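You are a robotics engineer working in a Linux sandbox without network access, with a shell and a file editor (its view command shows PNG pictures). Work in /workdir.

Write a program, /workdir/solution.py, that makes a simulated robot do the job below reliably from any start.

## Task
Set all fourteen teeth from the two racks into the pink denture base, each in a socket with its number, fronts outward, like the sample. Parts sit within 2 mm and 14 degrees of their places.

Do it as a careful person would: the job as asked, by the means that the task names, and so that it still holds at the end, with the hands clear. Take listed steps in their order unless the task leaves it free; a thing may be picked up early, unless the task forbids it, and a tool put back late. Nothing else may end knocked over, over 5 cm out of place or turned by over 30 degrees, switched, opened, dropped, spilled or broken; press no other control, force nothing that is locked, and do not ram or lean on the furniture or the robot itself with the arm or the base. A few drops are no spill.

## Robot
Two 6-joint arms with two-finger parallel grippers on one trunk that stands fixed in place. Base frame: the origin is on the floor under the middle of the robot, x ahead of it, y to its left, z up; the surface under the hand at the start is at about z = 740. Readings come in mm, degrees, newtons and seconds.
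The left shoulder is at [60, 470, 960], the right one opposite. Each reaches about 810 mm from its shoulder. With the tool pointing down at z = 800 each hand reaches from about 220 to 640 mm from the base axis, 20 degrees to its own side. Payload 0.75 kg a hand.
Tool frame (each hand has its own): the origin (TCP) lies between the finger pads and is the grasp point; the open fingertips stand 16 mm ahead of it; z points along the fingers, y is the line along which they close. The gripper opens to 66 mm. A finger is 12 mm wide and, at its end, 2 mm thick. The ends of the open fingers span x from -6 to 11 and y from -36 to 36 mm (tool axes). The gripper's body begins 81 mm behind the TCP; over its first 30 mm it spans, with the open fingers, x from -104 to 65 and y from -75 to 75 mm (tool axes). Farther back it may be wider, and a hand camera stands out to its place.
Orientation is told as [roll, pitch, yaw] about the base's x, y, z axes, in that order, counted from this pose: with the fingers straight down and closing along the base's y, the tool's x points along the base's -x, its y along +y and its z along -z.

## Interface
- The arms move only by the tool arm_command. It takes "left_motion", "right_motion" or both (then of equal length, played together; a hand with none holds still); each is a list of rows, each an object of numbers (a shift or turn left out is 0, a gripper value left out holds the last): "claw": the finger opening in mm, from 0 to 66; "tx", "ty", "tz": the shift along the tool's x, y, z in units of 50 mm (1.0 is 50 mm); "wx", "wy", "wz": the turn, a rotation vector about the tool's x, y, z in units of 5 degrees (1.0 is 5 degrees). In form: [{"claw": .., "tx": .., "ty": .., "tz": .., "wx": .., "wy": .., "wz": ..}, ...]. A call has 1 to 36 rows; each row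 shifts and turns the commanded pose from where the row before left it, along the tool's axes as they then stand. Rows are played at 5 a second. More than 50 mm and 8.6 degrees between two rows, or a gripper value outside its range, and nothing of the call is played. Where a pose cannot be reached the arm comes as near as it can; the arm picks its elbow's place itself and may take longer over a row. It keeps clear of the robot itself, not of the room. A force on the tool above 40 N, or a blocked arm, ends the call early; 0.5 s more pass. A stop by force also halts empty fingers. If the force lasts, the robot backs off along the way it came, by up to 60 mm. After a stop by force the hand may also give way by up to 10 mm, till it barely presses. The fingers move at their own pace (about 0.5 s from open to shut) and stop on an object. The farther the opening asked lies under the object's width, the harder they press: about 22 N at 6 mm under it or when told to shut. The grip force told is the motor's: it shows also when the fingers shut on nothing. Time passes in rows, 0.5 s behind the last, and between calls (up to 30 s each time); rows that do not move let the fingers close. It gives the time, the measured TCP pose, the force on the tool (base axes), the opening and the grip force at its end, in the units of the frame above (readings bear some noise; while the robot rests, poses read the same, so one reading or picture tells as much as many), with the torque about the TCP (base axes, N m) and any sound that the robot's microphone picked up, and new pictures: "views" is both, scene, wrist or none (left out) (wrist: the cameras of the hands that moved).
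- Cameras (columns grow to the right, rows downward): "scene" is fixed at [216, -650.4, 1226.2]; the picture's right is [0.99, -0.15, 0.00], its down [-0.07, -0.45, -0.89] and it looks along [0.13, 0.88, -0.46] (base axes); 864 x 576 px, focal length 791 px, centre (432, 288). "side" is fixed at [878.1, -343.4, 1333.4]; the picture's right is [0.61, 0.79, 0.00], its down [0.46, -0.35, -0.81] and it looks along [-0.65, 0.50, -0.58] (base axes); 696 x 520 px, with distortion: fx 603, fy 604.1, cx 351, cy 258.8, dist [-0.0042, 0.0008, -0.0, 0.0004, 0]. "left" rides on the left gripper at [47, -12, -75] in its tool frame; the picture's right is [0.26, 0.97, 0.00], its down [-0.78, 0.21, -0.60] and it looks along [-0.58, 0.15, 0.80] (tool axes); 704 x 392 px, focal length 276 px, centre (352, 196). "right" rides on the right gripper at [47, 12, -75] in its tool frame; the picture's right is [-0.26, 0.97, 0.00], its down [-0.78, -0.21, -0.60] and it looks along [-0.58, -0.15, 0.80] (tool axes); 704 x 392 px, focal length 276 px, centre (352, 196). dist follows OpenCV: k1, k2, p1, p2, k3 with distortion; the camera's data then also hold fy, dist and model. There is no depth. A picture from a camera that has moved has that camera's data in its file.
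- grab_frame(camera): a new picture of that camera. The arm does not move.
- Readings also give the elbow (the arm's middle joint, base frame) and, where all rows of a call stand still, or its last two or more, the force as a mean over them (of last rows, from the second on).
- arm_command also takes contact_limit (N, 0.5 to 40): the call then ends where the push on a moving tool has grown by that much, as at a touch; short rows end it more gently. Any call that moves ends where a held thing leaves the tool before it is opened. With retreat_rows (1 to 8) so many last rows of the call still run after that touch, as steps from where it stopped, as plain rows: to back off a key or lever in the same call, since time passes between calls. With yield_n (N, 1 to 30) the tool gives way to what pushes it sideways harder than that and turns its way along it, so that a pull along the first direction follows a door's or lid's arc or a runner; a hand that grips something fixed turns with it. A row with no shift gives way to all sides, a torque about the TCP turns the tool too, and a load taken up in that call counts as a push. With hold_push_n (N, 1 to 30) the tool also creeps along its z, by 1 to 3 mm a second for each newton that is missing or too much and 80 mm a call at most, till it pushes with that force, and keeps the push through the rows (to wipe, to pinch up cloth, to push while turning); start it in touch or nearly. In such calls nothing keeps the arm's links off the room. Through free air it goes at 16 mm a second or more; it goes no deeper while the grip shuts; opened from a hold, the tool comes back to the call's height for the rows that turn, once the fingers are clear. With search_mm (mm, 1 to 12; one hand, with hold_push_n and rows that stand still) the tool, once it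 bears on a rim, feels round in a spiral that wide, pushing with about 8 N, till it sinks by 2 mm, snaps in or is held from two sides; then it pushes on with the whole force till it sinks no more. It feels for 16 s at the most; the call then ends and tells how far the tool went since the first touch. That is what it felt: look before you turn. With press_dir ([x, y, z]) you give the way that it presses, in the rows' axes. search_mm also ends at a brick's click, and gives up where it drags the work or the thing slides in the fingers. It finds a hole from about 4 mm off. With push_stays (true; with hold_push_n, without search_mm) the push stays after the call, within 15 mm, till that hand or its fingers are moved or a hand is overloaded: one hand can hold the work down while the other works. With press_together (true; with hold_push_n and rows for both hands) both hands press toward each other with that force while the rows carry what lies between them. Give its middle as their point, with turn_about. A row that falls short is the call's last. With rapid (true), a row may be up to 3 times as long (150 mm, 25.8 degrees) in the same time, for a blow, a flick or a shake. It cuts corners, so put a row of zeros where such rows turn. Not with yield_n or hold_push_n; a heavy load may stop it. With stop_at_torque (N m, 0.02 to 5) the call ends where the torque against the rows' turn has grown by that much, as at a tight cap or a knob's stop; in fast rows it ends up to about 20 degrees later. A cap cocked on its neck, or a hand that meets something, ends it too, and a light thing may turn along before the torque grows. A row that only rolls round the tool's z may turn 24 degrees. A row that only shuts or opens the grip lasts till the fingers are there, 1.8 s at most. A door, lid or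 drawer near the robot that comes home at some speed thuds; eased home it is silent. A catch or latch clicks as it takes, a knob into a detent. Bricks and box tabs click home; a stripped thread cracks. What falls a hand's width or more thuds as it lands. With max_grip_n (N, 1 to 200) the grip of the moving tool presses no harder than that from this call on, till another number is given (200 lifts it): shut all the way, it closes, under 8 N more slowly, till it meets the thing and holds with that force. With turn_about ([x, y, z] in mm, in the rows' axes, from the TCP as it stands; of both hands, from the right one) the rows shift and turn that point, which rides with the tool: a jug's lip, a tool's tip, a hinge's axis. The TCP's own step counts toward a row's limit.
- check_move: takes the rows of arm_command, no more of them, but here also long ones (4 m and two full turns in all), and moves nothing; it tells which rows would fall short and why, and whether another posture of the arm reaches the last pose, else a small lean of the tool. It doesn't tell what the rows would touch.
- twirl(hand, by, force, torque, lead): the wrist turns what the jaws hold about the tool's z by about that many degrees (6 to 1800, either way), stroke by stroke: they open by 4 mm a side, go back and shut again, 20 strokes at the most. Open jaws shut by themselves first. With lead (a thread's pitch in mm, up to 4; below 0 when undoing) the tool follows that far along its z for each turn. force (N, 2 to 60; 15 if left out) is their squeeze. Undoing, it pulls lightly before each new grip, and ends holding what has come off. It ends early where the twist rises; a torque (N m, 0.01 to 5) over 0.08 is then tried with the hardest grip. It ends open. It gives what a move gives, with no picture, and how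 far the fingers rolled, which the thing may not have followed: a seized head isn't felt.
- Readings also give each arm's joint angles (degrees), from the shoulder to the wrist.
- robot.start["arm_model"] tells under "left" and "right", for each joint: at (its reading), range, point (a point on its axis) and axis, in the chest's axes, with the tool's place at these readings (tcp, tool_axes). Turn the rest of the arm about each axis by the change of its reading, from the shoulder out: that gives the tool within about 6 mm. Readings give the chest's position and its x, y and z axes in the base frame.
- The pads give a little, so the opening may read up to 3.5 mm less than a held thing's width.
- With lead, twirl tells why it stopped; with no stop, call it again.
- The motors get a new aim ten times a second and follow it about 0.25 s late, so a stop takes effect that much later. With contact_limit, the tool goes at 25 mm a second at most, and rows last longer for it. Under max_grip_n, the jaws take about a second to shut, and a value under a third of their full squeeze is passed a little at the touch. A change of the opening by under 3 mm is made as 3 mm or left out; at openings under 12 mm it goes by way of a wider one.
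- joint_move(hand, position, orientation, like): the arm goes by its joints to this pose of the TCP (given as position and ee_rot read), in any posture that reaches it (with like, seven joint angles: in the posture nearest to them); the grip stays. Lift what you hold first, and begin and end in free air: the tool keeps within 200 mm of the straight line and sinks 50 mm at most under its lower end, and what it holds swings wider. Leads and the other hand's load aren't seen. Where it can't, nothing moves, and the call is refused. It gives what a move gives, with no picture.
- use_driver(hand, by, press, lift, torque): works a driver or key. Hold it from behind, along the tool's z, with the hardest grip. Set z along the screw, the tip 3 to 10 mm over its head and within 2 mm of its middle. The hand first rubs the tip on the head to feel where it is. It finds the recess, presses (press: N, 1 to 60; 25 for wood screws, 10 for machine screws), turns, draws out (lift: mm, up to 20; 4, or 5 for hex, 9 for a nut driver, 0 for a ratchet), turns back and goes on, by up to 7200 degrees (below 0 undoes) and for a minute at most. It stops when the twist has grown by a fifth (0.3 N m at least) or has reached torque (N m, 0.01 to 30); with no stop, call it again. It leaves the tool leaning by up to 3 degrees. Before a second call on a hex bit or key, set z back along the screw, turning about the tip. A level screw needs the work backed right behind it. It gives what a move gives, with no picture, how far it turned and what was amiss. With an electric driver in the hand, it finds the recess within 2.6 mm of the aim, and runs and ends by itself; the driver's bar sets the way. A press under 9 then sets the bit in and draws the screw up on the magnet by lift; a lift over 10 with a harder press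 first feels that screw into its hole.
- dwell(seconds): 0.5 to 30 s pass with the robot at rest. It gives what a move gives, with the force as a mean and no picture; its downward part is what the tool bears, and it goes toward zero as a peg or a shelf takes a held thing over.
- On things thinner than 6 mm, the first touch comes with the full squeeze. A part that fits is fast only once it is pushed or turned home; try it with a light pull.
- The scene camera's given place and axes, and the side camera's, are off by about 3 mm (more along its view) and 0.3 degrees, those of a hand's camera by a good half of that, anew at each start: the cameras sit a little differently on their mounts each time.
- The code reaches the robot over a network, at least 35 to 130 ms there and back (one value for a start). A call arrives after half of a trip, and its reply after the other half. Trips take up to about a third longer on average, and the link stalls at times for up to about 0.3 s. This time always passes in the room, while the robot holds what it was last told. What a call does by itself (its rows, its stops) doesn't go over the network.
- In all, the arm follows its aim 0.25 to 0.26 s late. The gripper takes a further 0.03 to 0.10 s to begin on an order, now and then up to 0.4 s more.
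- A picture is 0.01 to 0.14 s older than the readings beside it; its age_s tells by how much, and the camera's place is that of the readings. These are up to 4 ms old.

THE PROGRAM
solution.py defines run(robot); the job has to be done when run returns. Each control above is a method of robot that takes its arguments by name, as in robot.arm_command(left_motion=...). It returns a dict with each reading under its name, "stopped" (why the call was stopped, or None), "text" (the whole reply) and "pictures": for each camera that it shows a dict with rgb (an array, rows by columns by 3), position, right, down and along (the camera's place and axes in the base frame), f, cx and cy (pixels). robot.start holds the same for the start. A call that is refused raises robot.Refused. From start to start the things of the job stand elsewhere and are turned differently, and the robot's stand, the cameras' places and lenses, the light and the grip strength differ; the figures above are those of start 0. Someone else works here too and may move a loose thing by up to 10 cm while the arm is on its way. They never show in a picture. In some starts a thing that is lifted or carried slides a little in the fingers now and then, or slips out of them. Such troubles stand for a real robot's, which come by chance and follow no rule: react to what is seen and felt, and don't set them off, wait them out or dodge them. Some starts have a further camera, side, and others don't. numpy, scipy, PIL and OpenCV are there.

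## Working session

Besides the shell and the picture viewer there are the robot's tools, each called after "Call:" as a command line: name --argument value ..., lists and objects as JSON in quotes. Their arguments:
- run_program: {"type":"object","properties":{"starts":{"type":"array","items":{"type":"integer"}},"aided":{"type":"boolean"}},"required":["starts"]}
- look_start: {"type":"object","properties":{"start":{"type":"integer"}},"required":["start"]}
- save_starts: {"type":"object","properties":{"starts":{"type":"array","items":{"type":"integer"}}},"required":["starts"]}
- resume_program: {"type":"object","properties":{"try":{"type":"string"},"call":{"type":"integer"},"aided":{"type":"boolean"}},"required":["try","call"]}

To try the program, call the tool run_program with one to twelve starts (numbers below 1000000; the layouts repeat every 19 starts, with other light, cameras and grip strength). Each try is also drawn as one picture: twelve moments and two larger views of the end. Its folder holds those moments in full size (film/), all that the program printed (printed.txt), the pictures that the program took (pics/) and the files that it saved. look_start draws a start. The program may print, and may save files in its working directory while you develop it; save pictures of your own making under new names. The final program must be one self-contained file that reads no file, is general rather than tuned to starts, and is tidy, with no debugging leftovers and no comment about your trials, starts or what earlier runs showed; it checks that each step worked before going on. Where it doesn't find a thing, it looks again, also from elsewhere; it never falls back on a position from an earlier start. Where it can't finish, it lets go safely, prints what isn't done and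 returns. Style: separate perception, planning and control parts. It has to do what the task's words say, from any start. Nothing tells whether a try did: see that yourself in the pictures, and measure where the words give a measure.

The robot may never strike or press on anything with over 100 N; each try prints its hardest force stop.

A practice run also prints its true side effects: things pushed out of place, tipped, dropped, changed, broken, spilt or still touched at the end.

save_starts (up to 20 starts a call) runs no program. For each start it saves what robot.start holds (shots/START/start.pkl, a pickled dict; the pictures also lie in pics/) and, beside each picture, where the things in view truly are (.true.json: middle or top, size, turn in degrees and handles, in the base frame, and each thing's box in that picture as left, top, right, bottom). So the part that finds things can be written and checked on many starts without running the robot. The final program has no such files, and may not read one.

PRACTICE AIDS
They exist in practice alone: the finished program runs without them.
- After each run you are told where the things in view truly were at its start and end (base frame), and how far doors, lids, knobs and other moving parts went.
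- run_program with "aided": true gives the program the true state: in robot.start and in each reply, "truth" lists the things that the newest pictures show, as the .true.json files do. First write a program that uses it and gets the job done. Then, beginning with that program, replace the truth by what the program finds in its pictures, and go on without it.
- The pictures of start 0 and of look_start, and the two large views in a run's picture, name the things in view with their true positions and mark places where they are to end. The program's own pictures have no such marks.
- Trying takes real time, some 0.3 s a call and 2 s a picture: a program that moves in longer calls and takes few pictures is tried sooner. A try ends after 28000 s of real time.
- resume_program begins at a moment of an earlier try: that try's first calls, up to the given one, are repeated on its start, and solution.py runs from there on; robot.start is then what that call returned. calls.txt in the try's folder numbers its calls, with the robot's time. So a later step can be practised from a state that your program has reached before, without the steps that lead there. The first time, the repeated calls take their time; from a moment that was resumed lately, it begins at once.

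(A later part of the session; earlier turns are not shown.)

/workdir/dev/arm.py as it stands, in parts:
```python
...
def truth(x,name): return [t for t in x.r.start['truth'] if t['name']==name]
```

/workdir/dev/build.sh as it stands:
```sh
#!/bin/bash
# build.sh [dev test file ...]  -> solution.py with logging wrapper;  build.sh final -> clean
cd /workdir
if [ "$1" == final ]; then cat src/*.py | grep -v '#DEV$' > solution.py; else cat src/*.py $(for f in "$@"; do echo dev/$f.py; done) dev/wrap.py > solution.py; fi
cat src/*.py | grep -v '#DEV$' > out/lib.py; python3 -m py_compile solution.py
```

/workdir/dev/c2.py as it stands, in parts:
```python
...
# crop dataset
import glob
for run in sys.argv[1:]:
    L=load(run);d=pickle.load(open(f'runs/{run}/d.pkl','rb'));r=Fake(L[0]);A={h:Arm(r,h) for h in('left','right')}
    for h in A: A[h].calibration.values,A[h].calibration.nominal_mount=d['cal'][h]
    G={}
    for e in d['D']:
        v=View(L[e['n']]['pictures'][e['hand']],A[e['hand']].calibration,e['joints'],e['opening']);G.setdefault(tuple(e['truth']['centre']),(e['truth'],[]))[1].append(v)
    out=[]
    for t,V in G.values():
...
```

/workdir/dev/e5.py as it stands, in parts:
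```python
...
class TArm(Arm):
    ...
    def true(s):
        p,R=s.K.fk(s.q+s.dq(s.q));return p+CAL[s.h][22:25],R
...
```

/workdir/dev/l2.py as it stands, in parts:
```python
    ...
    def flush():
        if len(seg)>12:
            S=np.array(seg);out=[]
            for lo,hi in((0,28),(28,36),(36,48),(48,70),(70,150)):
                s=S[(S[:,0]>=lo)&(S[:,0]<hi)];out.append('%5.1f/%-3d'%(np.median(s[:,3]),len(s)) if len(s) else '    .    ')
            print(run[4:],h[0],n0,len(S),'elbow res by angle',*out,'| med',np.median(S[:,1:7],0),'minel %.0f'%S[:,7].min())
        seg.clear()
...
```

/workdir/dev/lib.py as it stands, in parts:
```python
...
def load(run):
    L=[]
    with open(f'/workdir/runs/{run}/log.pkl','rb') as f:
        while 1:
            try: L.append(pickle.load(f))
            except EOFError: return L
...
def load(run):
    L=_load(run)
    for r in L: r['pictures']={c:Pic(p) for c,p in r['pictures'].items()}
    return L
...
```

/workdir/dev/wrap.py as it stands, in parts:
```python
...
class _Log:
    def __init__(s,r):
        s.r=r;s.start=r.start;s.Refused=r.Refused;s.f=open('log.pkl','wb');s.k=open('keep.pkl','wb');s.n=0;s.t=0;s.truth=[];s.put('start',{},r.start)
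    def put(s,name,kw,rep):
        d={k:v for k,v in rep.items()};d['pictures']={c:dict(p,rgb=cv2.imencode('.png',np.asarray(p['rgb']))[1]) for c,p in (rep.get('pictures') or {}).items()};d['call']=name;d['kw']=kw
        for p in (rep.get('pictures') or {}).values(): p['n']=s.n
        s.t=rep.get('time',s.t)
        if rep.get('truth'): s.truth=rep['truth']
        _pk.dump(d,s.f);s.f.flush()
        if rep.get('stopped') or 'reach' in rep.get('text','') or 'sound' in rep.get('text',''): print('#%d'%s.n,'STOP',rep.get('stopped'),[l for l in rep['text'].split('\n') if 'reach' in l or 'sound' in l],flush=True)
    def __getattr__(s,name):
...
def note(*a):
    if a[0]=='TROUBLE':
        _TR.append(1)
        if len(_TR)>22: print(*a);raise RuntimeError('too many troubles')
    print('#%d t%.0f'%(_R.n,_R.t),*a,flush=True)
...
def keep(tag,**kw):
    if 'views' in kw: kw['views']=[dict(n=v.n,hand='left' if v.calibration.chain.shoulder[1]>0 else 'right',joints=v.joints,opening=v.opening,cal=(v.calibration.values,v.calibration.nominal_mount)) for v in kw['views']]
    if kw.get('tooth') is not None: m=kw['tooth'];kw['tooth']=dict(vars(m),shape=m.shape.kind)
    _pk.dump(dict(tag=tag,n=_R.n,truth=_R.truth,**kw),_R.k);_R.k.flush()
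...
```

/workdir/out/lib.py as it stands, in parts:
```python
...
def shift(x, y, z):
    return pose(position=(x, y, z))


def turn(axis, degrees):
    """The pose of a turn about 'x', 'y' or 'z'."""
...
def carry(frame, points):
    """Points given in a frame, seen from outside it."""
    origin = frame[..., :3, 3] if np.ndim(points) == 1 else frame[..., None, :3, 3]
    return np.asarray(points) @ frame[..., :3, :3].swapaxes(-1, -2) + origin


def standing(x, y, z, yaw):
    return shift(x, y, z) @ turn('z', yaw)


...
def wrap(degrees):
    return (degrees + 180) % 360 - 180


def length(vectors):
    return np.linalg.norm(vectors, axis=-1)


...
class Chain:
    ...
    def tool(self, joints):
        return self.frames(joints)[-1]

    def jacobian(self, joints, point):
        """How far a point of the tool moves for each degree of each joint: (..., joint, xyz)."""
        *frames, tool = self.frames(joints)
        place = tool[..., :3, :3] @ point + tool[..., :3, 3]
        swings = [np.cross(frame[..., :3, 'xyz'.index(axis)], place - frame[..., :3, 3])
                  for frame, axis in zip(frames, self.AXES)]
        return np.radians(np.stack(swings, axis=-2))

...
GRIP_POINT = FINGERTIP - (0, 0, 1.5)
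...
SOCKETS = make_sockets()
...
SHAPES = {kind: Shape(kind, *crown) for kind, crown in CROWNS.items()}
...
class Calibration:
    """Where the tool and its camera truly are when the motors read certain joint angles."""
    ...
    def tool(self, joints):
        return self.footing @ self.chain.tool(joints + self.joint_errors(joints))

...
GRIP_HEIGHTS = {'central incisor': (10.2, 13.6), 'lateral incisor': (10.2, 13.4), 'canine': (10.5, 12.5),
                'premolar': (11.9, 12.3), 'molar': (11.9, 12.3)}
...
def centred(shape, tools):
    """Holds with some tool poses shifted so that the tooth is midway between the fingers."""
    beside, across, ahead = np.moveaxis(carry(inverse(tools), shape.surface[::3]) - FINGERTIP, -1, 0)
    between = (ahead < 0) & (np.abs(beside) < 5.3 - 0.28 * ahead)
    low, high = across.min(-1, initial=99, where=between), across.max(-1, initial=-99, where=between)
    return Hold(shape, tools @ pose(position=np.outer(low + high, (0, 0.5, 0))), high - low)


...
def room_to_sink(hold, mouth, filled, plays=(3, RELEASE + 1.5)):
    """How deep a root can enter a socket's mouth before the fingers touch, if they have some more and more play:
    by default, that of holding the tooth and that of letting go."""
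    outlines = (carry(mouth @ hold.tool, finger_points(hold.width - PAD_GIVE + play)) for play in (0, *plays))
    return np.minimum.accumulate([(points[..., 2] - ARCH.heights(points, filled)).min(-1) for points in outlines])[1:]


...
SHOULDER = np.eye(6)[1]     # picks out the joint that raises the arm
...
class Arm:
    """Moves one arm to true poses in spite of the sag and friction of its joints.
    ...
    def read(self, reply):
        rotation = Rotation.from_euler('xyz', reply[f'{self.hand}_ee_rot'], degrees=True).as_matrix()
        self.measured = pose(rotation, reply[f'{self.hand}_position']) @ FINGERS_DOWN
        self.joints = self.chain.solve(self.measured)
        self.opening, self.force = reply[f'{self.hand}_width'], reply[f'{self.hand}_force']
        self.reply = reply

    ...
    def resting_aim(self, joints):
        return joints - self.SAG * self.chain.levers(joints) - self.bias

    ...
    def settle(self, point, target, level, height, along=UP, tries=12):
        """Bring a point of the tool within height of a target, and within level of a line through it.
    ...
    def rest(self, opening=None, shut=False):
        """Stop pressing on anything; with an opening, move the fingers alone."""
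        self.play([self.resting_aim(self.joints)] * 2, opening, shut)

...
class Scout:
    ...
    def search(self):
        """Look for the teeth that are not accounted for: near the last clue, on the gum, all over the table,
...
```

```bash
cd /workdir; show(){ awk -v a=$2 -v b=$3 '{n=substr($1,2)+0; if ($1 ~ /^#/ && n>=a && n<=b) print}' runs/$1/out.txt | grep -v ' sight ' | cut -c1-170; }; show 018_start26 676 700; for r in 017_start21 017_start23 016_start12 017_start31; do echo == $r; grep -n -E 'STRAY|UNSEATED|search|TROUBLE' runs/$r/out.txt | head -4 | cut -c1-150; done
```

```text
#678 t1533 settled [-0.5 -0.3 -0.3]
#679 t1533 confirm u 0.16 [-0.2 -0.1 -0.0 0.0 0.0 -1.4]
#680 t1535 gripped 8.6 8.6 8.6
#681 t1537 in hand u 0.06 [-0.9 0.0 0.1 -0.3 0.3 0.8] tip [-0.8 0.2 -0.3] w 8.6 tilt 1 
#682 t1542 in hand u 0.06 [0.3 0.1 0.2 0.4 -0.6 -0.7] tip [0.0 -0.0 0.3] w 8.6 tilt 8 
#682 t1542 free 0.11
#689 t1552   sink 10.5 10.5 F0.4
#690 t1554   sink 3.8 4.5 F1.8
#691 t1554   sink 2.7 1.5 F3.0
#692 t1555   sink 2.3 -1.2 F3.8
#693 t1556   sink 0.4 -3.5 F4.5
#693 t1556 sunk [0.6 -0.9 4.5] -> [-0.6 0.6 -5.6] room 5.9 5.9 8.6 aim [0.0 0.0 0.0]
#693 t1556 letting go [-0.6 0.6 -5.6]
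#696 t1559 released depth 5.2 -> 5.0 by 9.0 w 17.6 of 17.6
#699 t1565 seats 2 6 right 2 []
#699 t1565 inspected 
#699 t1565 search None ['lateral incisor', 'molar']
== 017_start21
355:#469 t932 STRAY premolar [375.7 55.9 798.4] yaw 75 tilt 89 u 0.27 lead 1.66 | TRUE premola d[2.3 2.1 -0.4] yaw 0 tilt 89
362:#475 t969 TROUBLE the fingers could not be brought round the premolar
369:#495 t999 TROUBLE the fingers could not be brought round the premolar
376:#515 t1028 TROUBLE the fingers could not be brought round the premolar
== 017_start23
288:#424 t832 search [484.2 -6.8 804.5] ['canine']
454:#661 t1253 TROUBLE the left arm stopped: stopped in row 3 (left hand): the held thing left the tool; the commanded pose is now the measured one
460:#667 t1266 search [471.5 -29.7 821.3] ['canine']
== 016_start12
123:#211 t521 TROUBLE the right arm stopped: stopped in row 3 (right hand): the held thing left the tool; the commanded pose is now the measured one
134:#232 t562 TROUBLE the fingers could not be brought round the canine
165:#281 t631 TROUBLE the right arm stopped: stopped in row 3 (right hand): the held thing left the tool; the commanded pose is now the measured one
298:#463 t911 search [513.4 10.8 804.5] ['molar', 'premolar']
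== 017_start31
75:#149 t410 TROUBLE the fingers could not be brought round the lateral incisor
216:#352 t732 TROUBLE the right arm stopped: stopped in row 3 (right hand): the held thing left the tool; the commanded pose is now the measured one
449:#639 t1255 TROUBLE the right arm stopped: stopped in row 4 (right hand): the held thing left the tool; the commanded pose is now the measured one
```

```bash
cd /workdir; ls dev | tail -75 | tr '\n' ' '; cat dev/kv.py; ls shots | tr '\n' ' '; ls runs | tr '\n' ' '; grep -l -i resum dev/*; sed -n 1,159p src/a_head.py | grep -n 'def \|class '
```

```text
i3.py i4.py i5.py i6.py insp.py j1.py j10.py j11.py j12.py j13.py j14.py j15.py j2.py j3.py j4.py j5.py j6.py j7.py j8.py j9.py k1.py k2.py k3.py k4.py k5.py k6.py k7.py kin.py kv.py l1.py l2.py l3.py l4.py l5.py lib.py m1.py m10.py m11.py m12.py m2.py m3.py m4.py m5.py m6.py m7.py m8.py m9.py mk.sh mont.py n1.py n2.py n3.py n4.py n5.py n6.py p1.py p2.py p3.py p4.py p5.py p6.py p7.py p8.py p9.py relief_off.py rp.py showfit.py sm.sh summ.py t1.py t2.py teeth.py tort.py v.py wrap.py exec(open('/workdir/dev/lib.py').read())
def keeps(run):
    L=load(run);st=L[0];K=[]
    with open(f'/workdir/runs/{run}/keep.pkl','rb') as f:
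        while 1:
            try: K.append(pickle.load(f))
            except EOFError: break
    ch={h:Chain(st['arm_model'][h],np.array(st['chest position'])) for h in('left','right')}
    class LV:
        def __init__(s,d): s.d=d
        def __call__(s):
            d=s.d;c=Calibration(ch[d['hand']],d['cal'][1]);c.values=d['cal'][0];v=View(L[d['n']]['pictures'][d['hand']],c,d['joints'],d['opening']);v.n=d['n'];return v
    for k in K:
        k['v']=[LV(d) for d in k.get('views',[])]
        if k.get('tooth'): k['m']=Match(**dict(k['tooth'],shape=SHAPES[k['tooth']['shape']]))
    return L,K,ch
def measured(r,h): return pose(Rotation.from_euler('xyz',r[h+'_ee_rot'],degrees=True).as_matrix(),r[h+'_position'])@FINGERS_DOWN
def crop(v,c,w=60,h=60,k=3,text=''):
    im=cv2.getRectSubPix(np.clip(v.colour*190,0,255).astype(np.uint8),(w,h),(float(c[0]),float(c[1])));im=cv2.resize(im,None,fx=k,fy=k,interpolation=cv2.INTER_CUBIC)
    cv2.putText(im,text,(2,10),0,.38,(0,255,0),1);return im
def rgb(im): return np.clip(im@np.linalg.inv(Patches.CHANNELS)*190,0,255).astype(np.uint8)
def picture(P,m,k=3,text=''):
    cast=P.cast(m.shape,m.frame,m.offsets);terms=P.draw(m.shape,m.frame,cast);light,tint,mis,_,_=P.illuminate(terms);t,r=P.layers(terms,light);D=t*tint+r;out=[]
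    for i,v in enumerate(P.views):
        a=cv2.resize(rgb(P.image[i]),None,fx=k,fy=k,interpolation=cv2.INTER_CUBIC);b=cv2.resize(rgb(D[i]*P.usable[i][...,None]),None,fx=k,fy=k,interpolation=cv2.INTER_CUBIC)
        c=cv2.resize(terms[i,...,0],None,fx=k,fy=k,interpolation=cv2.INTER_CUBIC)>.5;e=c&~(cv2.erode(c.astype(np.uint8),np.ones((3,3)))>0);o=a.copy();o[e]=(0,255,255)
        out.append(np.hstack([o,b]))
    im=np.hstack(out);cv2.putText(im,text,(2,10),0,.38,(0,255,0),1);return im
0 1 10 11 12 13 14 15 16 17 18 2 3 4 5 6 7 8 9 002_start1 003_start0 004_start0 005_start0 005_start6 005_start7 006_start7 007_start0 008_start0 008_start7 009_start0 009_start12 009_start8 010_start0 010_start14 011_start0 011_start14 012_start0 012_start12 012_start14 012_start9 013_start1 013_start12 013_start2 013_start4 013_start6 013_start7 014_start10 014_start11 014_start17 014_start3 014_start5 014_start9 015_start10 015_start12 015_start13 015_start3 015_start8 015_start9 016_start12 016_start1901 016_start1906 016_start3 016_start3802 016_start3807 017_start20 017_start21 017_start23 017_start31 017_start33 017_start34 018_start22 018_start24 018_start25 018_start26 018_start27 018_start28 29:def pose(rotation=np.eye(3), position=(0, 0, 0)):
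36:def shift(x, y, z):
40:def turn(axis, degrees):
51:def motion(step):
56:def step_of(change):
61:def inverse(frame):
65:def carry(frame, points):
71:def standing(x, y, z, yaw):
75:def heading(vector):
79:def yaw_of(frame):
83:def tilt_of(frame):
87:def wrap(degrees):
91:def length(vectors):
95:def unit(vectors):
99:def gap(a, b):
107:class Chain:
114:    def __init__(self, model, chest):
121:    def frames(self, joints):
129:    def tool(self, joints):
132:    def jacobian(self, joints, point):
140:    def levers(self, joints):
144:    def solve(self, tool):
156:    def allows(self, joints):
```

Call:
save_starts --starts '[26,21]'

```text
shots/26: start.pkl, pics/000_scene.true.json, pics/000_right.true.json, pics/000_left.true.json, pics/000_side.true.json
shots/21: start.pkl, pics/000_scene.true.json, pics/000_right.true.json, pics/000_left.true.json, pics/000_side.true.json
```

```bash
cd /workdir; cat dev/lib.py | cut -c1-220; cat dev/rp.py | cut -c1-200 | head -20; python3 - <<'E'
exec(open('/workdir/dev/lib.py').read())
K=[]
with open('runs/018_start26/keep.pkl','rb') as f:
    while 1:
        try: K.append(pickle.load(f))
        except EOFError: break
for k in K:
    if 358<k['n']<386: print(k['tag'],k['n'],list(k.keys()))
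st=pickle.load(open('shots/26/start.pkl','rb'));print(st.keys())
import json;print(json.load(open('shots/26/pics/000_scene.true.json'))[:3] if isinstance(json.load(open('shots/26/pics/000_scene.true.json')),list) else '')
E
```

```text
exec(open('/workdir/out/lib.py').read())
import pickle,sys,time
np.set_printoptions(suppress=True,linewidth=220,precision=2,formatter={'float':lambda v:'%.2f'%v})
def load(run):
    L=[]
    with open(f'/workdir/runs/{run}/log.pkl','rb') as f:
        while 1:
            try: L.append(pickle.load(f))
            except EOFError: return L
class Pic(dict):
    def __getitem__(s,k):
        v=dict.__getitem__(s,k);return cv2.imdecode(v,1) if k=='rgb' and v.ndim<3 else v
_load=load
def load(run):
    L=_load(run)
    for r in L: r['pictures']={c:Pic(p) for c,p in r['pictures'].items()}
    return L
def save(im,name='a',k=1): cv2.imwrite(f'/workdir/out/{name}.png',cv2.resize(np.ascontiguousarray(im),None,fx=k,fy=k,interpolation=cv2.INTER_CUBIC)[...,::-1] if im.ndim==3 else im)
def tile(ims,cols):
    h=max(i.shape[0] for i in ims);w=max(i.shape[1] for i in ims);W=np.zeros((h*((len(ims)+cols-1)//cols),w*cols,3),np.uint8)
    for k,i in enumerate(ims): W[k//cols*h:k//cols*h+i.shape[0],k%cols*w:k%cols*w+i.shape[1]]=i
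    return W
class Fake:
    def __init__(s,start): s.start=start
exec(open('/workdir/dev/kv.py').read())
class Replay:
    Refused=KeyError
    def __init__(s,L): s.L=L;s.start=L[0];s.n=0
    def __getattr__(s,name):
        def call(**kw):
            s.n+=1;assert s.L[s.n]['call']==name,(s.n,name,s.L[s.n]['call']);return s.L[s.n]
        return call
def replay(run):
    L=load(run);R=Replay(L);arms=[Arm(R,h) for h in('left','right')]
    for a in arms: a.jump(np.zeros(6))
    ev,seen=look_round(arms);return L,R,arms,ev,seen
hand 360 ['tag', 'n', 'truth', 'views', 'tooth']
hand 361 ['tag', 'n', 'truth', 'views', 'tooth']
hover 363 ['tag', 'n', 'truth', 'views', 'base', 'held', 'socket']
inspect 385 ['tag', 'n', 'truth', 'views', 'bases', 'filled']
dict_keys(['stopped', 'text', 'time', 'left_position', 'left_ee_rot', 'left_force', 'left_torque', 'left_width', 'left_grasp_force', 'left_joint angles', 'left_elbow', 'right_position', 'right_ee_rot', 'right_force', 'right_torque', 'right_width', 'right_grasp_force', 'right_joint angles', 'right_elbow', 'chest position', 'chest axes', 'pictures', 'arm_model'])
```

```bash
cd /workdir; python3 - <<'E'
s=open('dev/wrap.py').read()
s=s.replace("s.f=open('log.pkl','wb');","s.part=0;s.f=open('log00.pkl','wb');")
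s=s.replace("        _pk.dump(d,s.f);s.f.flush()\n","        if s.f.tell()>33e6: s.f.close();s.part+=1;s.f=open('log%02d.pkl'%s.part,'wb')\n        _pk.dump(d,s.f);s.f.flush()\n")
open('dev/wrap.py','w').write(s)
s=open('dev/lib.py').read()
s=s.replace("""    with open(f'/workdir/runs/{run}/log.pkl','rb') as f:
        while 1:
            try: L.append(pickle.load(f))
            except EOFError: return L
""","""    import glob
    for name in sorted(glob.glob(f'/workdir/runs/{run}/log*.pkl')):
        with open(name,'rb') as f:
            while 1:
                try: L.append(pickle.load(f))
                except EOFError: break
    return L
""")
open('dev/lib.py','w').write(s)
E
cat > dev/r1.py <<'E'

def _resume(robot,run,start,n,hand):
    K=[]
    with open(f'/workdir/runs/{run}/keep.pkl','rb') as f:
        while 1:
            try: K.append(_pk.load(f))
            except EOFError: break
    k=[k for k in K if k['n']<=n and k['tag']=='hover'][-1];st=_pk.load(open(f'/workdir/shots/{start}/start.pkl','rb'))
    now=robot.start;robot.start=st;arm=Arm(robot,hand);arm.read(now);cal=k['views'][0]['cal']
    arm.calibration=Calibration(arm.chain,cal[1]);arm.calibration.values=cal[0];arm.shut=True;arm.claw=0
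    return arm,k
def show(arm,tag,k):
    arm.robot.grab_frame(camera=arm.hand);T=list(_R.truth);arm.robot.grab_frame(camera='side');T+=[t for t in _R.truth if not any(length(np.array(t['centre'])-u['centre'])<.5 for u in T)]
    b=[t for t in T if 'pink' in t['name']][0];so=[s for s in SOCKETS if s.name==k['socket']][0]
    note(tag,'tip',carry(arm.tool,k['held'][:3,3])-(k['base']@so.frame)[:3,3],'w',arm.opening,'F',arm.force,'base',b['centre'],b['yaw'],b.get('tilt'))
    for t in T:
        if t['name'] in SHAPES and (t['centre'][2]>790 or t['tilt']>5): print('     ',t['name'],t['centre'],t['yaw'],t['tilt'])
def run(robot):
    arm,k=_resume(robot,'018_start26',26,375,'left');tip=k['held'][:3,3];so=[s for s in SOCKETS if s.name==k['socket']][0];c=(k['base']@so.frame)[:3,3]
    rate=-arm.chain.jacobian(arm.joints,tip)[1,2];arm.aim=arm.chain.tool(arm.resting_aim(arm.joints)+SHOULDER*(arm.band+5.4/rate))
    show(arm,'start',k);print(_R.truth[0]);print('hold',k['held'],arm.joints)
    arm.rest();show(arm,'rest',k)
    for i in range(3):
        try: arm.settle(tip,c+[0,0,-3.5],1.3,1.0,tries=1)
        except Trouble as e: note(e);show(arm,'trouble',k);break
        show(arm,'nudged',k)
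E
dev/build.sh r1
```

```text
(no output)
```

Call:
resume_program --try "018_start26" --call 375 --aided true

```text
start 26: the program ran to its end; ended at 845 s after 12 calls; force stops 0; side effects: dt l1 is still touched; dt r1 is still touched; picture: runs/020_start26/film.png
truly, at the start (base frame, mm): pink denture base middle [387.0, 53.0, 772.0], turned 8.0 degrees; central incisor middle [375.0, 200.0, 749.0], turned 111.0 degrees; lateral incisor middle [504.0, 112.0, 748.0], turned 15.0 degrees; canine middle [467.0, 349.0, 749.0], turned -27.0 degrees; premolar middle [366.0, -74.0, 748.0], turned 87.0 degrees; premolar middle [392.0, 343.0, 748.0], turned 2.0 degrees; molar middle [414.0, 139.0, 748.0], turned 127.0 degrees; molar middle [626.0, 210.0, 748.0], turned 123.0 degrees; central incisor middle [365.0, -165.0, 749.0], turned -136.0 degrees; lateral incisor middle [356.0, -118.0, 748.0], turned -109.0 degrees; canine middle [316.0, -117.0, 749.0], turned -94.0 degrees; premolar middle [471.0, -127.0, 748.0], turned 48.0 degrees; premolar middle [491.0, -63.0, 748.0], turned -67.0 degrees; molar middle [279.0, 24.0, 748.0], turned 159.0 degrees; molar middle [490.0, 73.0, 748.0], turned 136.0 degrees; tooth rack middle [420.0, -100.0, 746.0], turned -90.0 degrees
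truly, at the end (base frame, mm): pink denture base middle [387.0, 53.0, 772.0], turned 8.0 degrees; central incisor middle [386.0, 30.0, 808.0], turned -5.0 degrees; lateral incisor middle [504.0, 112.0, 748.0], turned 15.0 degrees; canine middle [372.0, 35.0, 806.0], turned -43.0 degrees; premolar middle [367.0, 41.0, 805.0], turned 125.0 degrees; premolar middle [392.0, 343.0, 748.0], turned 2.0 degrees; molar middle [414.0, 139.0, 748.0], turned 127.0 degrees; molar middle [411.0, 73.0, 805.0], turned 94.0 degrees; central incisor middle [394.0, 30.0, 806.0], turned 20.0 degrees; lateral incisor middle [378.0, 31.0, 805.0], turned -26.0 degrees; canine middle [316.0, -117.0, 749.0], turned -94.0 degrees; premolar middle [364.0, 47.0, 805.0], turned 119.0 degrees; premolar middle [491.0, -63.0, 748.0], turned -67.0 degrees; molar middle [279.0, 24.0, 748.0], turned 159.0 degrees; molar middle [490.0, 73.0, 748.0], turned 136.0 degrees; tooth rack middle [420.0, -100.0, 746.0], turned -90.0 degrees
truly, parts that move: dial turns from 0 (shut) to 355 (open) degrees: 0 at the start, 0 to 0 on the way, 0 at the end; kitchen scale tare button slides from 0 (shut) to 2 (open) mm: -0 at the start, -0 to -0 on the way, -0 at the end
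      lateral incisor [378.0, 31.0, 805.0] -26.0 0
      premolar [364.0, 47.0, 805.0] 119.0 0
wall 12 cpu 0 mem 192
```

```bash
cd /workdir; ls runs | tail -3; cat runs/020_start26/out.txt | cut -c1-260
```

```text
018_start27
018_start28
020_start26
#2 t842 start tip [-1.2 1.0 -4.2] w 4.0 F [-3.0, 3.7, 6.3] base [387.0, 53.0, 772.0] 8.0 0
      central incisor [385.0, 30.0, 807.0] -6.0 9
      canine [372.0, 35.0, 806.0] -43.0 0
      premolar [367.0, 41.0, 805.0] 125.0 0
      molar [411.0, 73.0, 805.0] 94.0 0
      central incisor [394.0, 30.0, 806.0] 20.0 0
      lateral incisor [378.0, 31.0, 805.0] -26.0 2
      premolar [364.0, 47.0, 805.0] 119.0 0
{'name': 'pink denture base', 'centre': [387.0, 53.0, 772.0], 'size': [100.0, 100.0, 64.0], 'yaw': 8.0, 'tilt': 0, 'foot_top_z': [740.0, 804.0]}
hold [[-1.0 0.0 -0.2 5.9]
 [0.0 1.0 0.0 -0.0]
 [0.2 0.0 -1.0 24.4]
 [0.0 0.0 0.0 1.0]] [-56.6 54.5 58.0 6.7 61.1 -59.8]
#5 t843 rest tip [-1.2 1.3 -3.7] w 4.0 F [-2.1, 2.8, -2.0] base [387.0, 53.0, 772.0] 8.0 0
      central incisor [385.0, 30.0, 807.0] -6.0 9
      canine [372.0, 35.0, 806.0] -43.0 0
      premolar [367.0, 41.0, 805.0] 125.0 0
      molar [411.0, 73.0, 805.0] 94.0 0
      central incisor [394.0, 30.0, 806.0] 20.0 0
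      lateral incisor [378.0, 31.0, 805.0] -26.0 2
      premolar [364.0, 47.0, 805.0] 119.0 0
#8 t844 nudged tip [-0.9 0.9 -3.2] w 4.0 F [-1.8, 3.4, -1.2] base [387.0, 53.0, 772.0] 8.0 0
      central incisor [386.0, 30.0, 808.0] -6.0 9
      canine [372.0, 35.0, 806.0] -43.0 0
      premolar [367.0, 41.0, 805.0] 125.0 0
      molar [411.0, 73.0, 805.0] 94.0 0
      central incisor [394.0, 30.0, 806.0] 20.0 0
      lateral incisor [378.0, 31.0, 805.0] -26.0 0
      premolar [364.0, 47.0, 805.0] 119.0 0
#10 t844 nudged tip [-0.9 0.9 -3.2] w 4.0 F [-1.8, 3.4, -1.2] base [387.0, 53.0, 772.0] 8.0 0
      central incisor [386.0, 30.0, 808.0] -6.0 8
      canine [372.0, 35.0, 806.0] -43.0 0
      premolar [367.0, 41.0, 805.0] 125.0 0
      molar [411.0, 73.0, 805.0] 94.0 0
      central incisor [394.0, 30.0, 806.0] 20.0 1
      lateral incisor [378.0, 31.0, 805.0] -26.0 0
      premolar [364.0, 47.0, 805.0] 119.0 0
#12 t844 nudged tip [-0.9 0.9 -3.2] w 4.0 F [-1.8, 3.4, -1.2] base [387.0, 53.0, 772.0] 8.0 0
      central incisor [386.0, 30.0, 808.0] -6.0 8
      canine [372.0, 35.0, 806.0] -43.0 0
      premolar [367.0, 41.0, 805.0] 125.0 0
      molar [411.0, 73.0, 805.0] 94.0 0
      central incisor [394.0, 30.0, 806.0] 20.0 1
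      lateral incisor [378.0, 31.0, 805.0] -26.0 0
      premolar [364.0, 47.0, 805.0] 119.0 0
wall 12 cpu 0 mem 192
```

```bash
cd /workdir; cat > dev/q1.py <<'E'
import re,sys,collections,numpy as np
T=collections.defaultdict(list);P=[]
for run in sys.argv[1:]:
    txt=open(f'runs/{run}/out.txt').read()
    parts=txt.split(' ----- ')[1:]
    for i,part in enumerate(parts):
        head=part.split('\n')[0];kind=head.split(' [')[0]
        if 'PULL' in head: continue
        lean=float(re.search(r'lean (-?\d+)',head)[1])
        m=re.findall(r'-> \[([^\]]*)\] room ([-\d.]+) ([-\d.]+)',part)
        if m: T[kind,'rolling' in head].append('%s/%d'%(m[-1][1],lean)+'*'*(len(m)-1))
        d=re.search(r'put down \[[^\]]*\] yaw -?\d+ tilt (\d+)',part)
        if d and int(d[1])<10:
            e=re.findall(r'examined .* tilt (\d+)',part);dn=re.search(r' down (\[[^\]]*\] tilt [\d.]+)',part)
            P.append((kind,'rolling' in head,int(e[-1]) if e else -1))
            if not e or int(e[-1])>10: print('FELL',run,head[:100],dn and dn[1],re.findall(r'sink (.*)',part))
for k,v in sorted(T.items()): print(k,' '.join(sorted(v)))
print(collections.Counter((k,r,t<10 and t>=0) for k,r,t in P))
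E
python3 dev/q1.py $(cd runs; ls -d 01[5-8]_start* | grep -v '190\|380'); sed -n 107,159p src/a_head.py
```

```text
FELL 015_start9 canine [536.9 -295.0 748.8] for 3 right right lean 0 skew 0  w 6.5 [529.0 -171.0 741.8] tilt 0.6 ['6.2 6.2 F-0.2', '0.1 0.0 F4.8', '0.1 -1.2 F5.5']
FELL 016_start12 premolar [496.3 30.8 808.1] for 5 left right lean 28 skew 0  w 8.2 [426.7 -167.2 742.1] tilt 0.2 ['4.8 4.8 F-1.2', '2.5 0.0 F10.3']
FELL 016_start3 premolar [450.3 -19.6 747.8] for 4 right left lean -18 skew 0  w 8.2 [431.7 84.7 740.0] tilt 0.3 ['8.4 8.4 F-2.3', '3.9 2.4 F5.1', '3.9 -0.6 F7.8', '9.2 9.2 F-0.3', '4.3 3.2 F5.7', '4.2 0.2 F9.5', '12.1 12.1 F-1.0', '6.7 6.1 F2.9', '5.5 3.1 F5.4', '5.3 0.1 F11.3', '7.7 7.7 F0.8', '2.7 1.7 F5.0', '2.6 -1.0 F7.8', '6.9 6.9 F1.1', '2.2 0.9 F2.3', '-0.5 -1.3 F5.9', '-0.5 -2.5 F4.8', '-0.6 -3.7 F5.8']
FELL 018_start22 lateral incisor [488.9 -76.5 748.1] for 2 left right lean 15 skew 0 rolling w 5.9 [409.4 26.2 740.7] tilt 0.6 ['5.4 5.4 F-1.0', '0.5 0.0 F5.1', '0.5 -1.2 F5.4']
FELL 018_start26 central incisor [364.8 204.1 748.4] for 1 left left lean 8 skew 0 rolling w 5.5 [324.5 183.5 739.9] tilt 0.7 ['4.9 4.9 F0.6', '0.2 0.0 F7.5', '0.1 -1.2 F9.0']
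('canine', False) 3.4/28 4.0/15 8.1/34 8.1/34 8.4/28 8.6/22
('canine', True) -0.3/15 3.8/22*** 3.8/34 3.9/39 4.0/28 4.0/8 4.4/8* 4.6/39 4.9/22 4.9/34 5.0/34 5.2/39* 5.3/39 5.3/8 5.4/8 5.6/8* 5.8/34 5.9/8 6.0/15 6.0/22 6.0/8 6.1/22* 6.1/8 6.1/8 6.3/28 6.3/34 6.4/22 6.4/34 6.6/15 6.6/8 6.9/34 6.9/8 7.1/22 7.2/28 7.6/15
('central incisor', False) 10.1/44 10.9/8 11.0/15 11.0/8 11.0/8 11.5/8 3.9/15 4.2/39 4.4/39 5.8/15 8.3/44 8.9/34 8.9/39 9.3/22* 9.3/34 9.4/22 9.5/44 9.8/22
('central incisor', True) 3.5/8 3.5/8 3.8/22 4.0/22 4.0/8 4.1/22 4.3/8 4.4/8 4.5/8 4.6/15 4.6/8 4.8/28 5.2/28 5.3/28 5.5/15 5.7/8 5.8/15 5.9/28 6.8/22
('lateral incisor', False) 10.0/22 10.2/15 10.2/15 10.5/15 10.5/15 10.6/15 10.7/28 10.9/8 10.9/8 11.1/15 11.1/8 11.2/8 11.8/8 11.8/8 12.3/0 8.0/44 9.2/28 9.4/22 9.4/22 9.4/28
('lateral incisor', True) 3.1/15 3.2/28 3.3/34 3.3/8 3.4/8 3.6/34* 3.6/8 4.0/8 4.2/15 4.3/28 4.3/8 4.5/8 4.6/8 4.7/8 4.8/8 5.7/15 5.8/8 6.0/39 6.1/22
('molar', False) 10.0/8 10.1/22 10.1/8 10.2/8 10.4/8 10.5/15 10.6/8 10.8/8 10.8/8 10.9/8 3.4/-51* 3.6/28 3.6/8 3.7/34 4.0/8 4.6/28 4.9/8 5.1/34 5.2/34 5.5/28 5.5/40* 5.8/28 5.9/34 5.9/8 6.0/15 6.0/8 6.1/8 6.2/15 6.3/28 6.5/-26 6.5/15 6.5/28 6.6/28 6.7/22 6.7/39* 6.8/8 6.9/22 7.0/8 7.4/22 7.4/28 7.4/40 7.5/8 7.6/28 7.6/8 7.7/8 7.9/28 7.9/34 8.0/15******* 8.0/34 8.1/34 8.2/15 8.2/22 8.3/8 8.4/15 8.4/34 8.4/34 8.4/8 8.5/22 8.6/15 8.6/28 8.6/28 8.6/34 8.7/15 8.7/28 8.7/34 8.9/8 9.0/15 9.0/8 9.4/34 9.4/8 9.5/22 9.5/8 9.6/15 9.6/8 9.6/8 9.6/8 9.8/22 9.8/22 9.8/8 9.8/8 9.8/8 9.9/15
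('premolar', False) 10.1/15 10.1/8 10.1/8 10.2/0 10.2/15 10.7/8 10.8/8 2.9/44*** 3.1/-18*** 3.2/39* 3.5/8 3.7/8 3.9/39 3.9/8 4.0/8 4.1/8 4.2/15 4.2/8 4.3/22 4.3/8 4.4/22 4.5/-18 4.5/22 4.5/22 4.6/8 4.7/22 4.7/22 4.8/15 4.8/8 4.9/15 4.9/15* 5.0/22 5.0/22 5.0/28** 5.1/22 5.2/28 5.4/22 5.4/8 5.5/22 5.5/22 5.5/28* 5.7/34 5.9/22 6.0/15 6.0/34 6.1/34* 6.2/39 6.3/34 6.4/40 6.7/22 6.9/28 7.4/39 7.4/44 7.4/44*** 7.6/39 7.7/39 7.8/15 7.8/39 7.9/44 8.1/8 8.2/22 8.2/28 8.2/34 8.3/34 8.3/39 8.3/44 8.4/22 8.4/22 8.5/22 8.5/28 8.6/22 8.7/15 8.7/28 8.7/39 9.0/22 9.4/15 9.4/8******* 9.5/15 9.6/8 9.7/15 9.7/15 9.8/15 9.8/8 9.9/15
Counter({('canine', False, True): 15, ('molar', False, True): 11, ('lateral incisor', False, True): 8, ('central incisor', False, True): 7, ('premolar', False, True): 3, ('central incisor', True, True): 3, ('canine', True, True): 3, ('lateral incisor', True, True): 3, ('premolar', False, False): 2, ('canine', False, False): 1, ('lateral incisor', True, False): 1, ('central incisor', True, False): 1})
class Chain:
    """One arm's links.  Joints: azimuth, shoulder, elbow, forearm roll, wrist pitch, spin."""

    AXES = 'zyyzyz'
    PLANNED = np.array([[-120, -70, 20, -100, 16, -169], [120, 78, 150, 100, 120, 169]])
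    UTMOST = np.array([[-124, -74, 10, -104, 8, -173], [124, 79.5, 154, 104, 124, 173]])    # just inside the stops

    def __init__(self, model, chest):
        points = np.array(model['point'])
        shoulder, elbow, wrist = points[1], points[3], points[5]
        self.shoulder = shoulder + chest
        self.upper, self.fore = length(elbow - shoulder), length(wrist - elbow)
        self.hand = length(np.array(model['tcp']) - wrist)

    def frames(self, joints):
        """The frames behind the six joints, then the tool's; joints may be an array of rows."""
        frame, frames = shift(*self.shoulder), []
        for index, link in enumerate((0, self.upper, self.fore, 0, 0, self.hand)):
            frames.append(frame @ turn(self.AXES[index], joints[..., index]))
            frame = frames[-1] @ shift(0, 0, link)
        return frames + [frame]

    def tool(self, joints):
        return self.frames(joints)[-1]

    def jacobian(self, joints, point):
        """How far a point of the tool moves for each degree of each joint: (..., joint, xyz)."""
        *frames, tool = self.frames(joints)
        place = tool[..., :3, :3] @ point + tool[..., :3, 3]
        swings = [np.cross(frame[..., :3, 'xyz'.index(axis)], place - frame[..., :3, 3])
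                  for frame, axis in zip(frames, self.AXES)]
        return np.radians(np.stack(swings, axis=-2))

    def levers(self, joints):
        """The lever of the gripper's weight about each joint."""
        return -np.degrees(self.jacobian(joints, np.array([0.0, 0.0, -100.0]))[..., 2])

    def solve(self, tool):
        """The joints for a tool pose; beyond reach, those of the stretched arm."""
        wrist = tool[..., :3, 3] - self.hand * tool[..., :3, 2] - self.shoulder
        cosine = (length(wrist) ** 2 - self.upper ** 2 - self.fore ** 2) / (2 * self.upper * self.fore)
        elbow = np.arccos(np.clip(cosine, -1, 1))
        shoulder = (np.arctan2(length(wrist[..., :2]), wrist[..., 2])
                    - np.arctan2(self.fore * np.sin(elbow), self.upper + self.fore * np.cos(elbow)))
        azimuth, shoulder, elbow = heading(wrist), np.degrees(shoulder), np.degrees(elbow)
        rest = turn('y', -shoulder - elbow) @ turn('z', -azimuth) @ tool
        return np.stack([azimuth, shoulder, elbow, heading(rest[..., :, 2]), tilt_of(rest),
                         heading(rest[..., 2, :2] * [-1, 1])], -1)

    def allows(self, joints):
        return np.all((joints > self.PLANNED[0]) & (joints < self.PLANNED[1]), axis=-1)
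```

```bash
cd /workdir; cat > dev/q2.py <<'E'
import re,sys,collections,numpy as np
M=[];S=[]
for run in sys.argv[1:]:
    lines=open(f'runs/{run}/out.txt').read().split('\n');head=''
    for i,l in enumerate(lines):
        if ' ----- ' in l: head=l.split(' ----- ')[1]
        m=re.search(r'-> \[([^\]]*)\] room ([-\d.]+) ([-\d.]+) ([\d.]+)',l)
        if m:
            z=-float(m[1].split()[2]);shut=float(m[2]);F=float(lines[i-1].split('F')[-1]);ok=z>=np.clip(shut-1,2.2,3.4)-0.3 and ' free ' not in ''.join(lines[i+1:i+2]) and ('letting go' in lines[i+1] or 'STOP' in lines[i+1])
            (S if ok else M).append((z,shut,F,run,head[:4]))
print('miss depths',np.sort([m[0] for m in M]))
print('ok, stopped by force/contact (depth, room, F):',[(s[0],s[1],s[2],s[4]) for s in sorted(S) if s[0]<np.clip(s[1]+.5,3,6)-.75 or s[2]>6.5])
print(len(S),len(M))
E
python3 dev/q2.py $(cd runs; ls -d 01[5-8]_start* | grep -v '190\|380')
cat > dev/q3.py <<'E'
exec(open('/workdir/dev/lib.py').read())
for idx in (7,8,9,10,11,12):
    so=SOCKETS[idx];sh=SHAPES[so.kind];print(so.name,so.kind)
    for side in (0,1):
      for name,filled in (('both',[SOCKETS[idx-1],SOCKETS[idx+1]]),('mesial',[SOCKETS[idx-1]]),('distal',[SOCKETS[idx+1]])):
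        if side and name=='both' and idx<10: continue
        row=''
        for yaw in ((0,180),(90,270))[side]:
            for lean in (8,22,34):
                r=[]
                for off in (-2,0,2):
                    t=standing(0,0,GRIP_HEIGHTS[sh.kind][side],yaw)@turn('y',180-lean)@shift(*-GRIP_POINT)@shift(off,0,0)
                    r.append(room_to_sink(centred(sh,t[None]),so.frame,filled)[0][0])
                row+=' y%d l%d %s |'%(yaw,lean,'/'.join('%.1f'%x for x in r))
        print('  ',name.ljust(6),row)
E
python3 dev/q3.py
```

```text
miss depths [-3.4 -1.4 -1.4 -1.3 -1.3 -1.2 -1.  -1.  -0.9 -0.6 -0.5 -0.4 -0.3 -0.1
  0.3  0.5  0.5  0.5  0.6  0.6  0.6  0.6  0.6  0.7  0.9  1.   1.   1.1
  1.1  1.6  1.7  1.8  1.8  1.9  1.9  2.   2.   2.1  2.1  2.2  2.2  2.4
  2.6  2.6  2.8  3.4  4.5]
ok, stopped by force/contact (depth, room, F): [(3.1, 3.9, 7.1, 'prem'), (3.6, 4.4, 3.5, 'cani'), (3.7, 7.4, 9.5, 'prem'), (3.9, 5.0, 8.2, 'cani'), (4.0, 4.6, 6.6, 'cani'), (4.0, 5.2, 5.4, 'mola'), (4.1, 6.1, 5.6, 'prem'), (4.2, 4.9, 3.1, 'prem'), (4.2, 5.9, 9.2, 'cent'), (4.3, 4.5, 7.5, 'cent'), (4.3, 5.0, 3.5, 'prem'), (4.4, 4.9, 7.3, 'cani'), (4.4, 5.8, 6.4, 'cani'), (4.5, 5.3, 6.0, 'cent'), (4.7, 5.2, 8.4, 'prem'), (4.7, 5.4, 5.6, 'prem'), (4.8, 4.8, 7.4, 'cent'), (4.8, 6.1, 9.7, 'cani'), (4.8, 6.4, 9.5, 'cani'), (4.9, 5.4, 5.7, 'prem'), (4.9, 6.0, 6.3, 'late'), (5.0, 5.2, 8.3, 'cani'), (5.1, 5.8, 6.1, 'late'), (5.2, 5.5, 6.0, 'prem'), (5.2, 6.3, 5.2, 'cani'), (5.3, 6.1, 8.1, 'late'), (5.3, 6.4, 9.1, 'cani'), (5.3, 7.2, 7.4, 'cani'), (5.8, 6.0, 7.2, 'prem'), (6.0, 5.5, 7.4, 'prem'), (6.3, 6.0, 7.2, 'cani'), (6.9, 10.8, 7.1, 'mola')]
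277 47
1 right central incisor
   both    y0 l8 2.1/4.4/0.6 | y0 l22 3.8/4.7/-0.3 | y0 l34 5.2/3.6/-0.6 | y180 l8 2.1/4.4/0.1 | y180 l22 3.8/3.7/0.6 | y180 l34 5.7/3.1/1.1 |
   mesial  y0 l8 8.3/4.5/0.6 | y0 l22 7.7/4.7/-0.3 | y0 l34 6.9/3.6/-0.6 | y180 l8 2.1/4.8/7.8 | y180 l22 3.8/6.1/6.2 | y180 l34 5.7/6.2/5.1 |
   distal  y0 l8 2.1/4.4/7.8 | y0 l22 3.8/5.6/6.2 | y0 l34 5.2/6.2/5.1 | y180 l8 8.3/4.4/0.1 | y180 l22 7.7/3.7/0.6 | y180 l34 7.2/3.1/1.1 |
   mesial  y90 l8 3.2/3.6/3.4 | y90 l22 3.0/2.9/3.6 | y90 l34 3.0/2.8/2.6 | y270 l8 3.5/3.4/3.5 | y270 l22 3.7/3.5/3.4 | y270 l34 3.1/3.4/3.2 |
   distal  y90 l8 3.8/3.6/3.6 | y90 l22 3.3/3.2/3.3 | y90 l34 3.2/2.8/2.8 | y270 l8 3.7/3.7/3.5 | y270 l22 3.6/3.4/3.7 | y270 l34 3.1/2.9/3.1 |
2 right lateral incisor
   both    y0 l8 0.6/2.3/1.1 | y0 l22 2.4/2.7/1.1 | y0 l34 3.8/4.1/0.6 | y180 l8 3.6/0.9/-1.3 | y180 l22 5.4/1.2/-2.5 | y180 l34 4.8/1.8/-2.1 |
   mesial  y0 l8 8.3/4.5/1.1 | y0 l22 7.7/3.4/1.1 | y0 l34 7.3/4.1/0.6 | y180 l8 3.6/5.3/7.8 | y180 l22 5.4/6.6/6.2 | y180 l34 6.2/6.2/5.1 |
   distal  y0 l8 0.6/2.3/7.8 | y0 l22 2.4/2.7/6.2 | y0 l34 3.8/4.6/5.1 | y180 l8 6.8/0.9/-1.3 | y180 l22 5.9/1.2/-2.5 | y180 l34 4.8/1.8/-2.1 |
   mesial  y90 l8 3.3/3.2/3.3 | y90 l22 2.9/3.0/2.8 | y90 l34 2.1/2.7/2.4 | y270 l8 3.3/3.4/3.6 | y270 l22 3.0/3.3/3.3 | y270 l34 2.9/2.7/3.1 |
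   distal  y90 l8 3.0/2.8/2.8 | y90 l22 3.0/2.9/2.7 | y90 l34 2.0/2.2/2.5 | y270 l8 2.8/2.8/2.4 | y270 l22 2.5/2.4/2.8 | y270 l34 2.0/2.2/2.1 |
3 right canine
   both    y0 l8 1.8/1.9/4.0 | y0 l22 3.2/3.2/2.8 | y0 l34 4.5/4.3/1.7 | y180 l8 5.9/1.1/-0.1 | y180 l22 5.2/1.6/-1.6 | y180 l34 3.7/0.9/-2.1 |
   mesial  y0 l8 8.6/5.7/4.0 | y0 l22 8.0/6.4/2.8 | y0 l34 7.6/5.3/1.7 | y180 l8 5.9/6.0/8.1 | y180 l22 7.4/7.3/6.5 | y180 l34 7.6/6.5/5.4 |
   distal  y0 l8 1.8/1.9/8.1 | y0 l22 3.2/3.2/6.5 | y0 l34 4.5/4.3/5.4 | y180 l8 7.4/1.1/-0.1 | y180 l22 5.2/1.6/-1.6 | y180 l34 3.7/0.9/-2.1 |
   mesial  y90 l8 2.4/2.8/2.3 | y90 l22 2.0/1.9/2.0 | y90 l34 1.6/1.8/1.5 | y270 l8 2.4/2.4/2.3 | y270 l22 2.1/2.0/2.3 | y270 l34 1.9/1.8/1.6 |
   distal  y90 l8 2.9/3.3/3.1 | y90 l22 3.0/2.6/2.8 | y90 l34 2.0/2.3/2.2 | y270 l8 2.7/2.7/2.8 | y270 l22 2.1/1.8/1.8 | y270 l34 1.6/0.9/0.7 |
4 right premolar
   both    y0 l8 3.5/4.4/2.3 | y0 l22 4.9/5.7/1.8 | y0 l34 6.1/6.8/4.2 | y180 l8 4.3/4.1/1.7 | y180 l22 6.0/3.9/0.3 | y180 l34 5.9/2.8/0.1 |
   mesial  y0 l8 10.0/9.2/2.3 | y0 l22 9.4/7.9/1.8 | y0 l34 9.0/7.2/4.2 | y180 l8 4.3/8.5/9.5 | y180 l22 6.0/8.7/7.9 | y180 l34 7.4/7.9/6.8 |
   distal  y0 l8 3.5/4.4/9.5 | y0 l22 4.9/5.7/7.9 | y0 l34 6.1/6.8/6.8 | y180 l8 9.9/4.1/1.7 | y180 l22 7.2/3.9/0.3 | y180 l34 5.9/2.8/0.1 |
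   both    y90 l8 1.2/1.5/1.2 | y90 l22 0.7/0.9/1.1 | y90 l34 0.4/0.7/-0.0 | y270 l8 1.4/1.4/1.2 | y270 l22 1.6/1.5/1.3 | y270 l34 0.8/0.8/0.5 |
   mesial  y90 l8 1.2/1.5/1.2 | y90 l22 0.7/0.9/1.1 | y90 l34 0.4/0.7/-0.0 | y270 l8 1.4/1.4/1.2 | y270 l22 1.6/1.5/1.3 | y270 l34 0.8/1.6/1.4 |
   distal  y90 l8 2.7/3.1/2.8 | y90 l22 2.2/2.4/2.6 | y90 l34 1.6/1.5/1.4 | y270 l8 2.7/2.7/2.6 | y270 l22 2.0/2.0/1.9 | y270 l34 1.5/0.8/0.5 |
5 right premolar
   both    y0 l8 3.3/3.0/1.7 | y0 l22 4.8/3.1/0.7 | y0 l34 5.9/2.7/0.1 | y180 l8 3.5/2.6/1.4 | y180 l22 4.9/3.1/0.1 | y180 l34 5.4/2.3/-0.3 |
   mesial  y0 l8 9.4/3.0/1.7 | y0 l22 7.1/3.1/0.7 | y0 l34 5.9/2.7/0.1 | y180 l8 3.5/4.0/9.5 | y180 l22 4.9/5.3/7.9 | y180 l34 6.6/6.4/6.8 |
   distal  y0 l8 3.3/3.4/9.5 | y0 l22 4.8/4.7/7.9 | y0 l34 6.0/6.4/6.8 | y180 l8 8.9/2.6/1.4 | y180 l22 6.8/3.1/0.1 | y180 l34 5.4/2.3/-0.3 |
   both    y90 l8 3.0/2.9/3.0 | y90 l22 2.3/2.3/2.3 | y90 l34 1.7/1.6/1.5 | y270 l8 2.7/2.7/2.6 | y270 l22 2.1/1.6/1.8 | y270 l34 1.5/0.6/0.4 |
   mesial  y90 l8 3.1/2.9/3.0 | y90 l22 2.4/2.5/2.6 | y90 l34 1.8/1.7/1.6 | y270 l8 2.7/2.7/2.6 | y270 l22 2.2/1.9/2.0 | y270 l34 1.5/0.7/1.1 |
   distal  y90 l8 3.0/2.9/3.0 | y90 l22 2.3/2.3/2.3 | y90 l34 1.7/1.6/1.5 | y270 l8 2.7/2.7/2.6 | y270 l22 2.1/1.6/1.8 | y270 l34 1.5/0.6/0.4 |
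6 right molar
   both    y0 l8 4.3/9.7/3.3 | y0 l22 6.0/7.5/3.6 | y0 l34 8.0/5.9/2.6 | y180 l8 4.7/9.6/2.9 | y180 l22 6.5/6.8/2.3 | y180 l34 8.5/4.7/1.6 |
   mesial  y0 l8 10.0/9.7/3.3 | y0 l22 9.4/7.5/3.6 | y0 l34 9.0/5.9/2.6 | y180 l8 4.7/9.7/9.5 | y180 l22 6.5/8.7/7.9 | y180 l34 8.5/7.9/6.8 |
   distal  y0 l8 4.3/9.7/9.5 | y0 l22 6.0/8.7/7.9 | y0 l34 8.0/7.9/6.8 | y180 l8 10.0/9.6/2.9 | y180 l22 9.4/6.8/2.3 | y180 l34 8.7/4.7/1.6 |
   both    y90 l8 2.9/2.8/2.8 | y90 l22 2.4/2.4/2.3 | y90 l34 1.7/1.5/1.6 | y270 l8 2.7/2.6/2.6 | y270 l22 1.9/1.6/1.8 | y270 l34 1.5/0.8/0.6 |
   mesial  y90 l8 2.9/2.8/2.8 | y90 l22 2.4/2.5/2.4 | y90 l34 2.0/1.5/1.6 | y270 l8 2.7/2.7/2.6 | y270 l22 1.9/1.7/1.9 | y270 l34 1.5/0.8/0.6 |
   distal  y90 l8 2.9/2.9/2.8 | y90 l22 2.4/2.4/2.3 | y90 l34 1.7/1.5/1.6 | y270 l8 2.7/2.6/2.8 | y270 l22 2.1/1.6/1.8 | y270 l34 1.7/0.8/0.6 |
```

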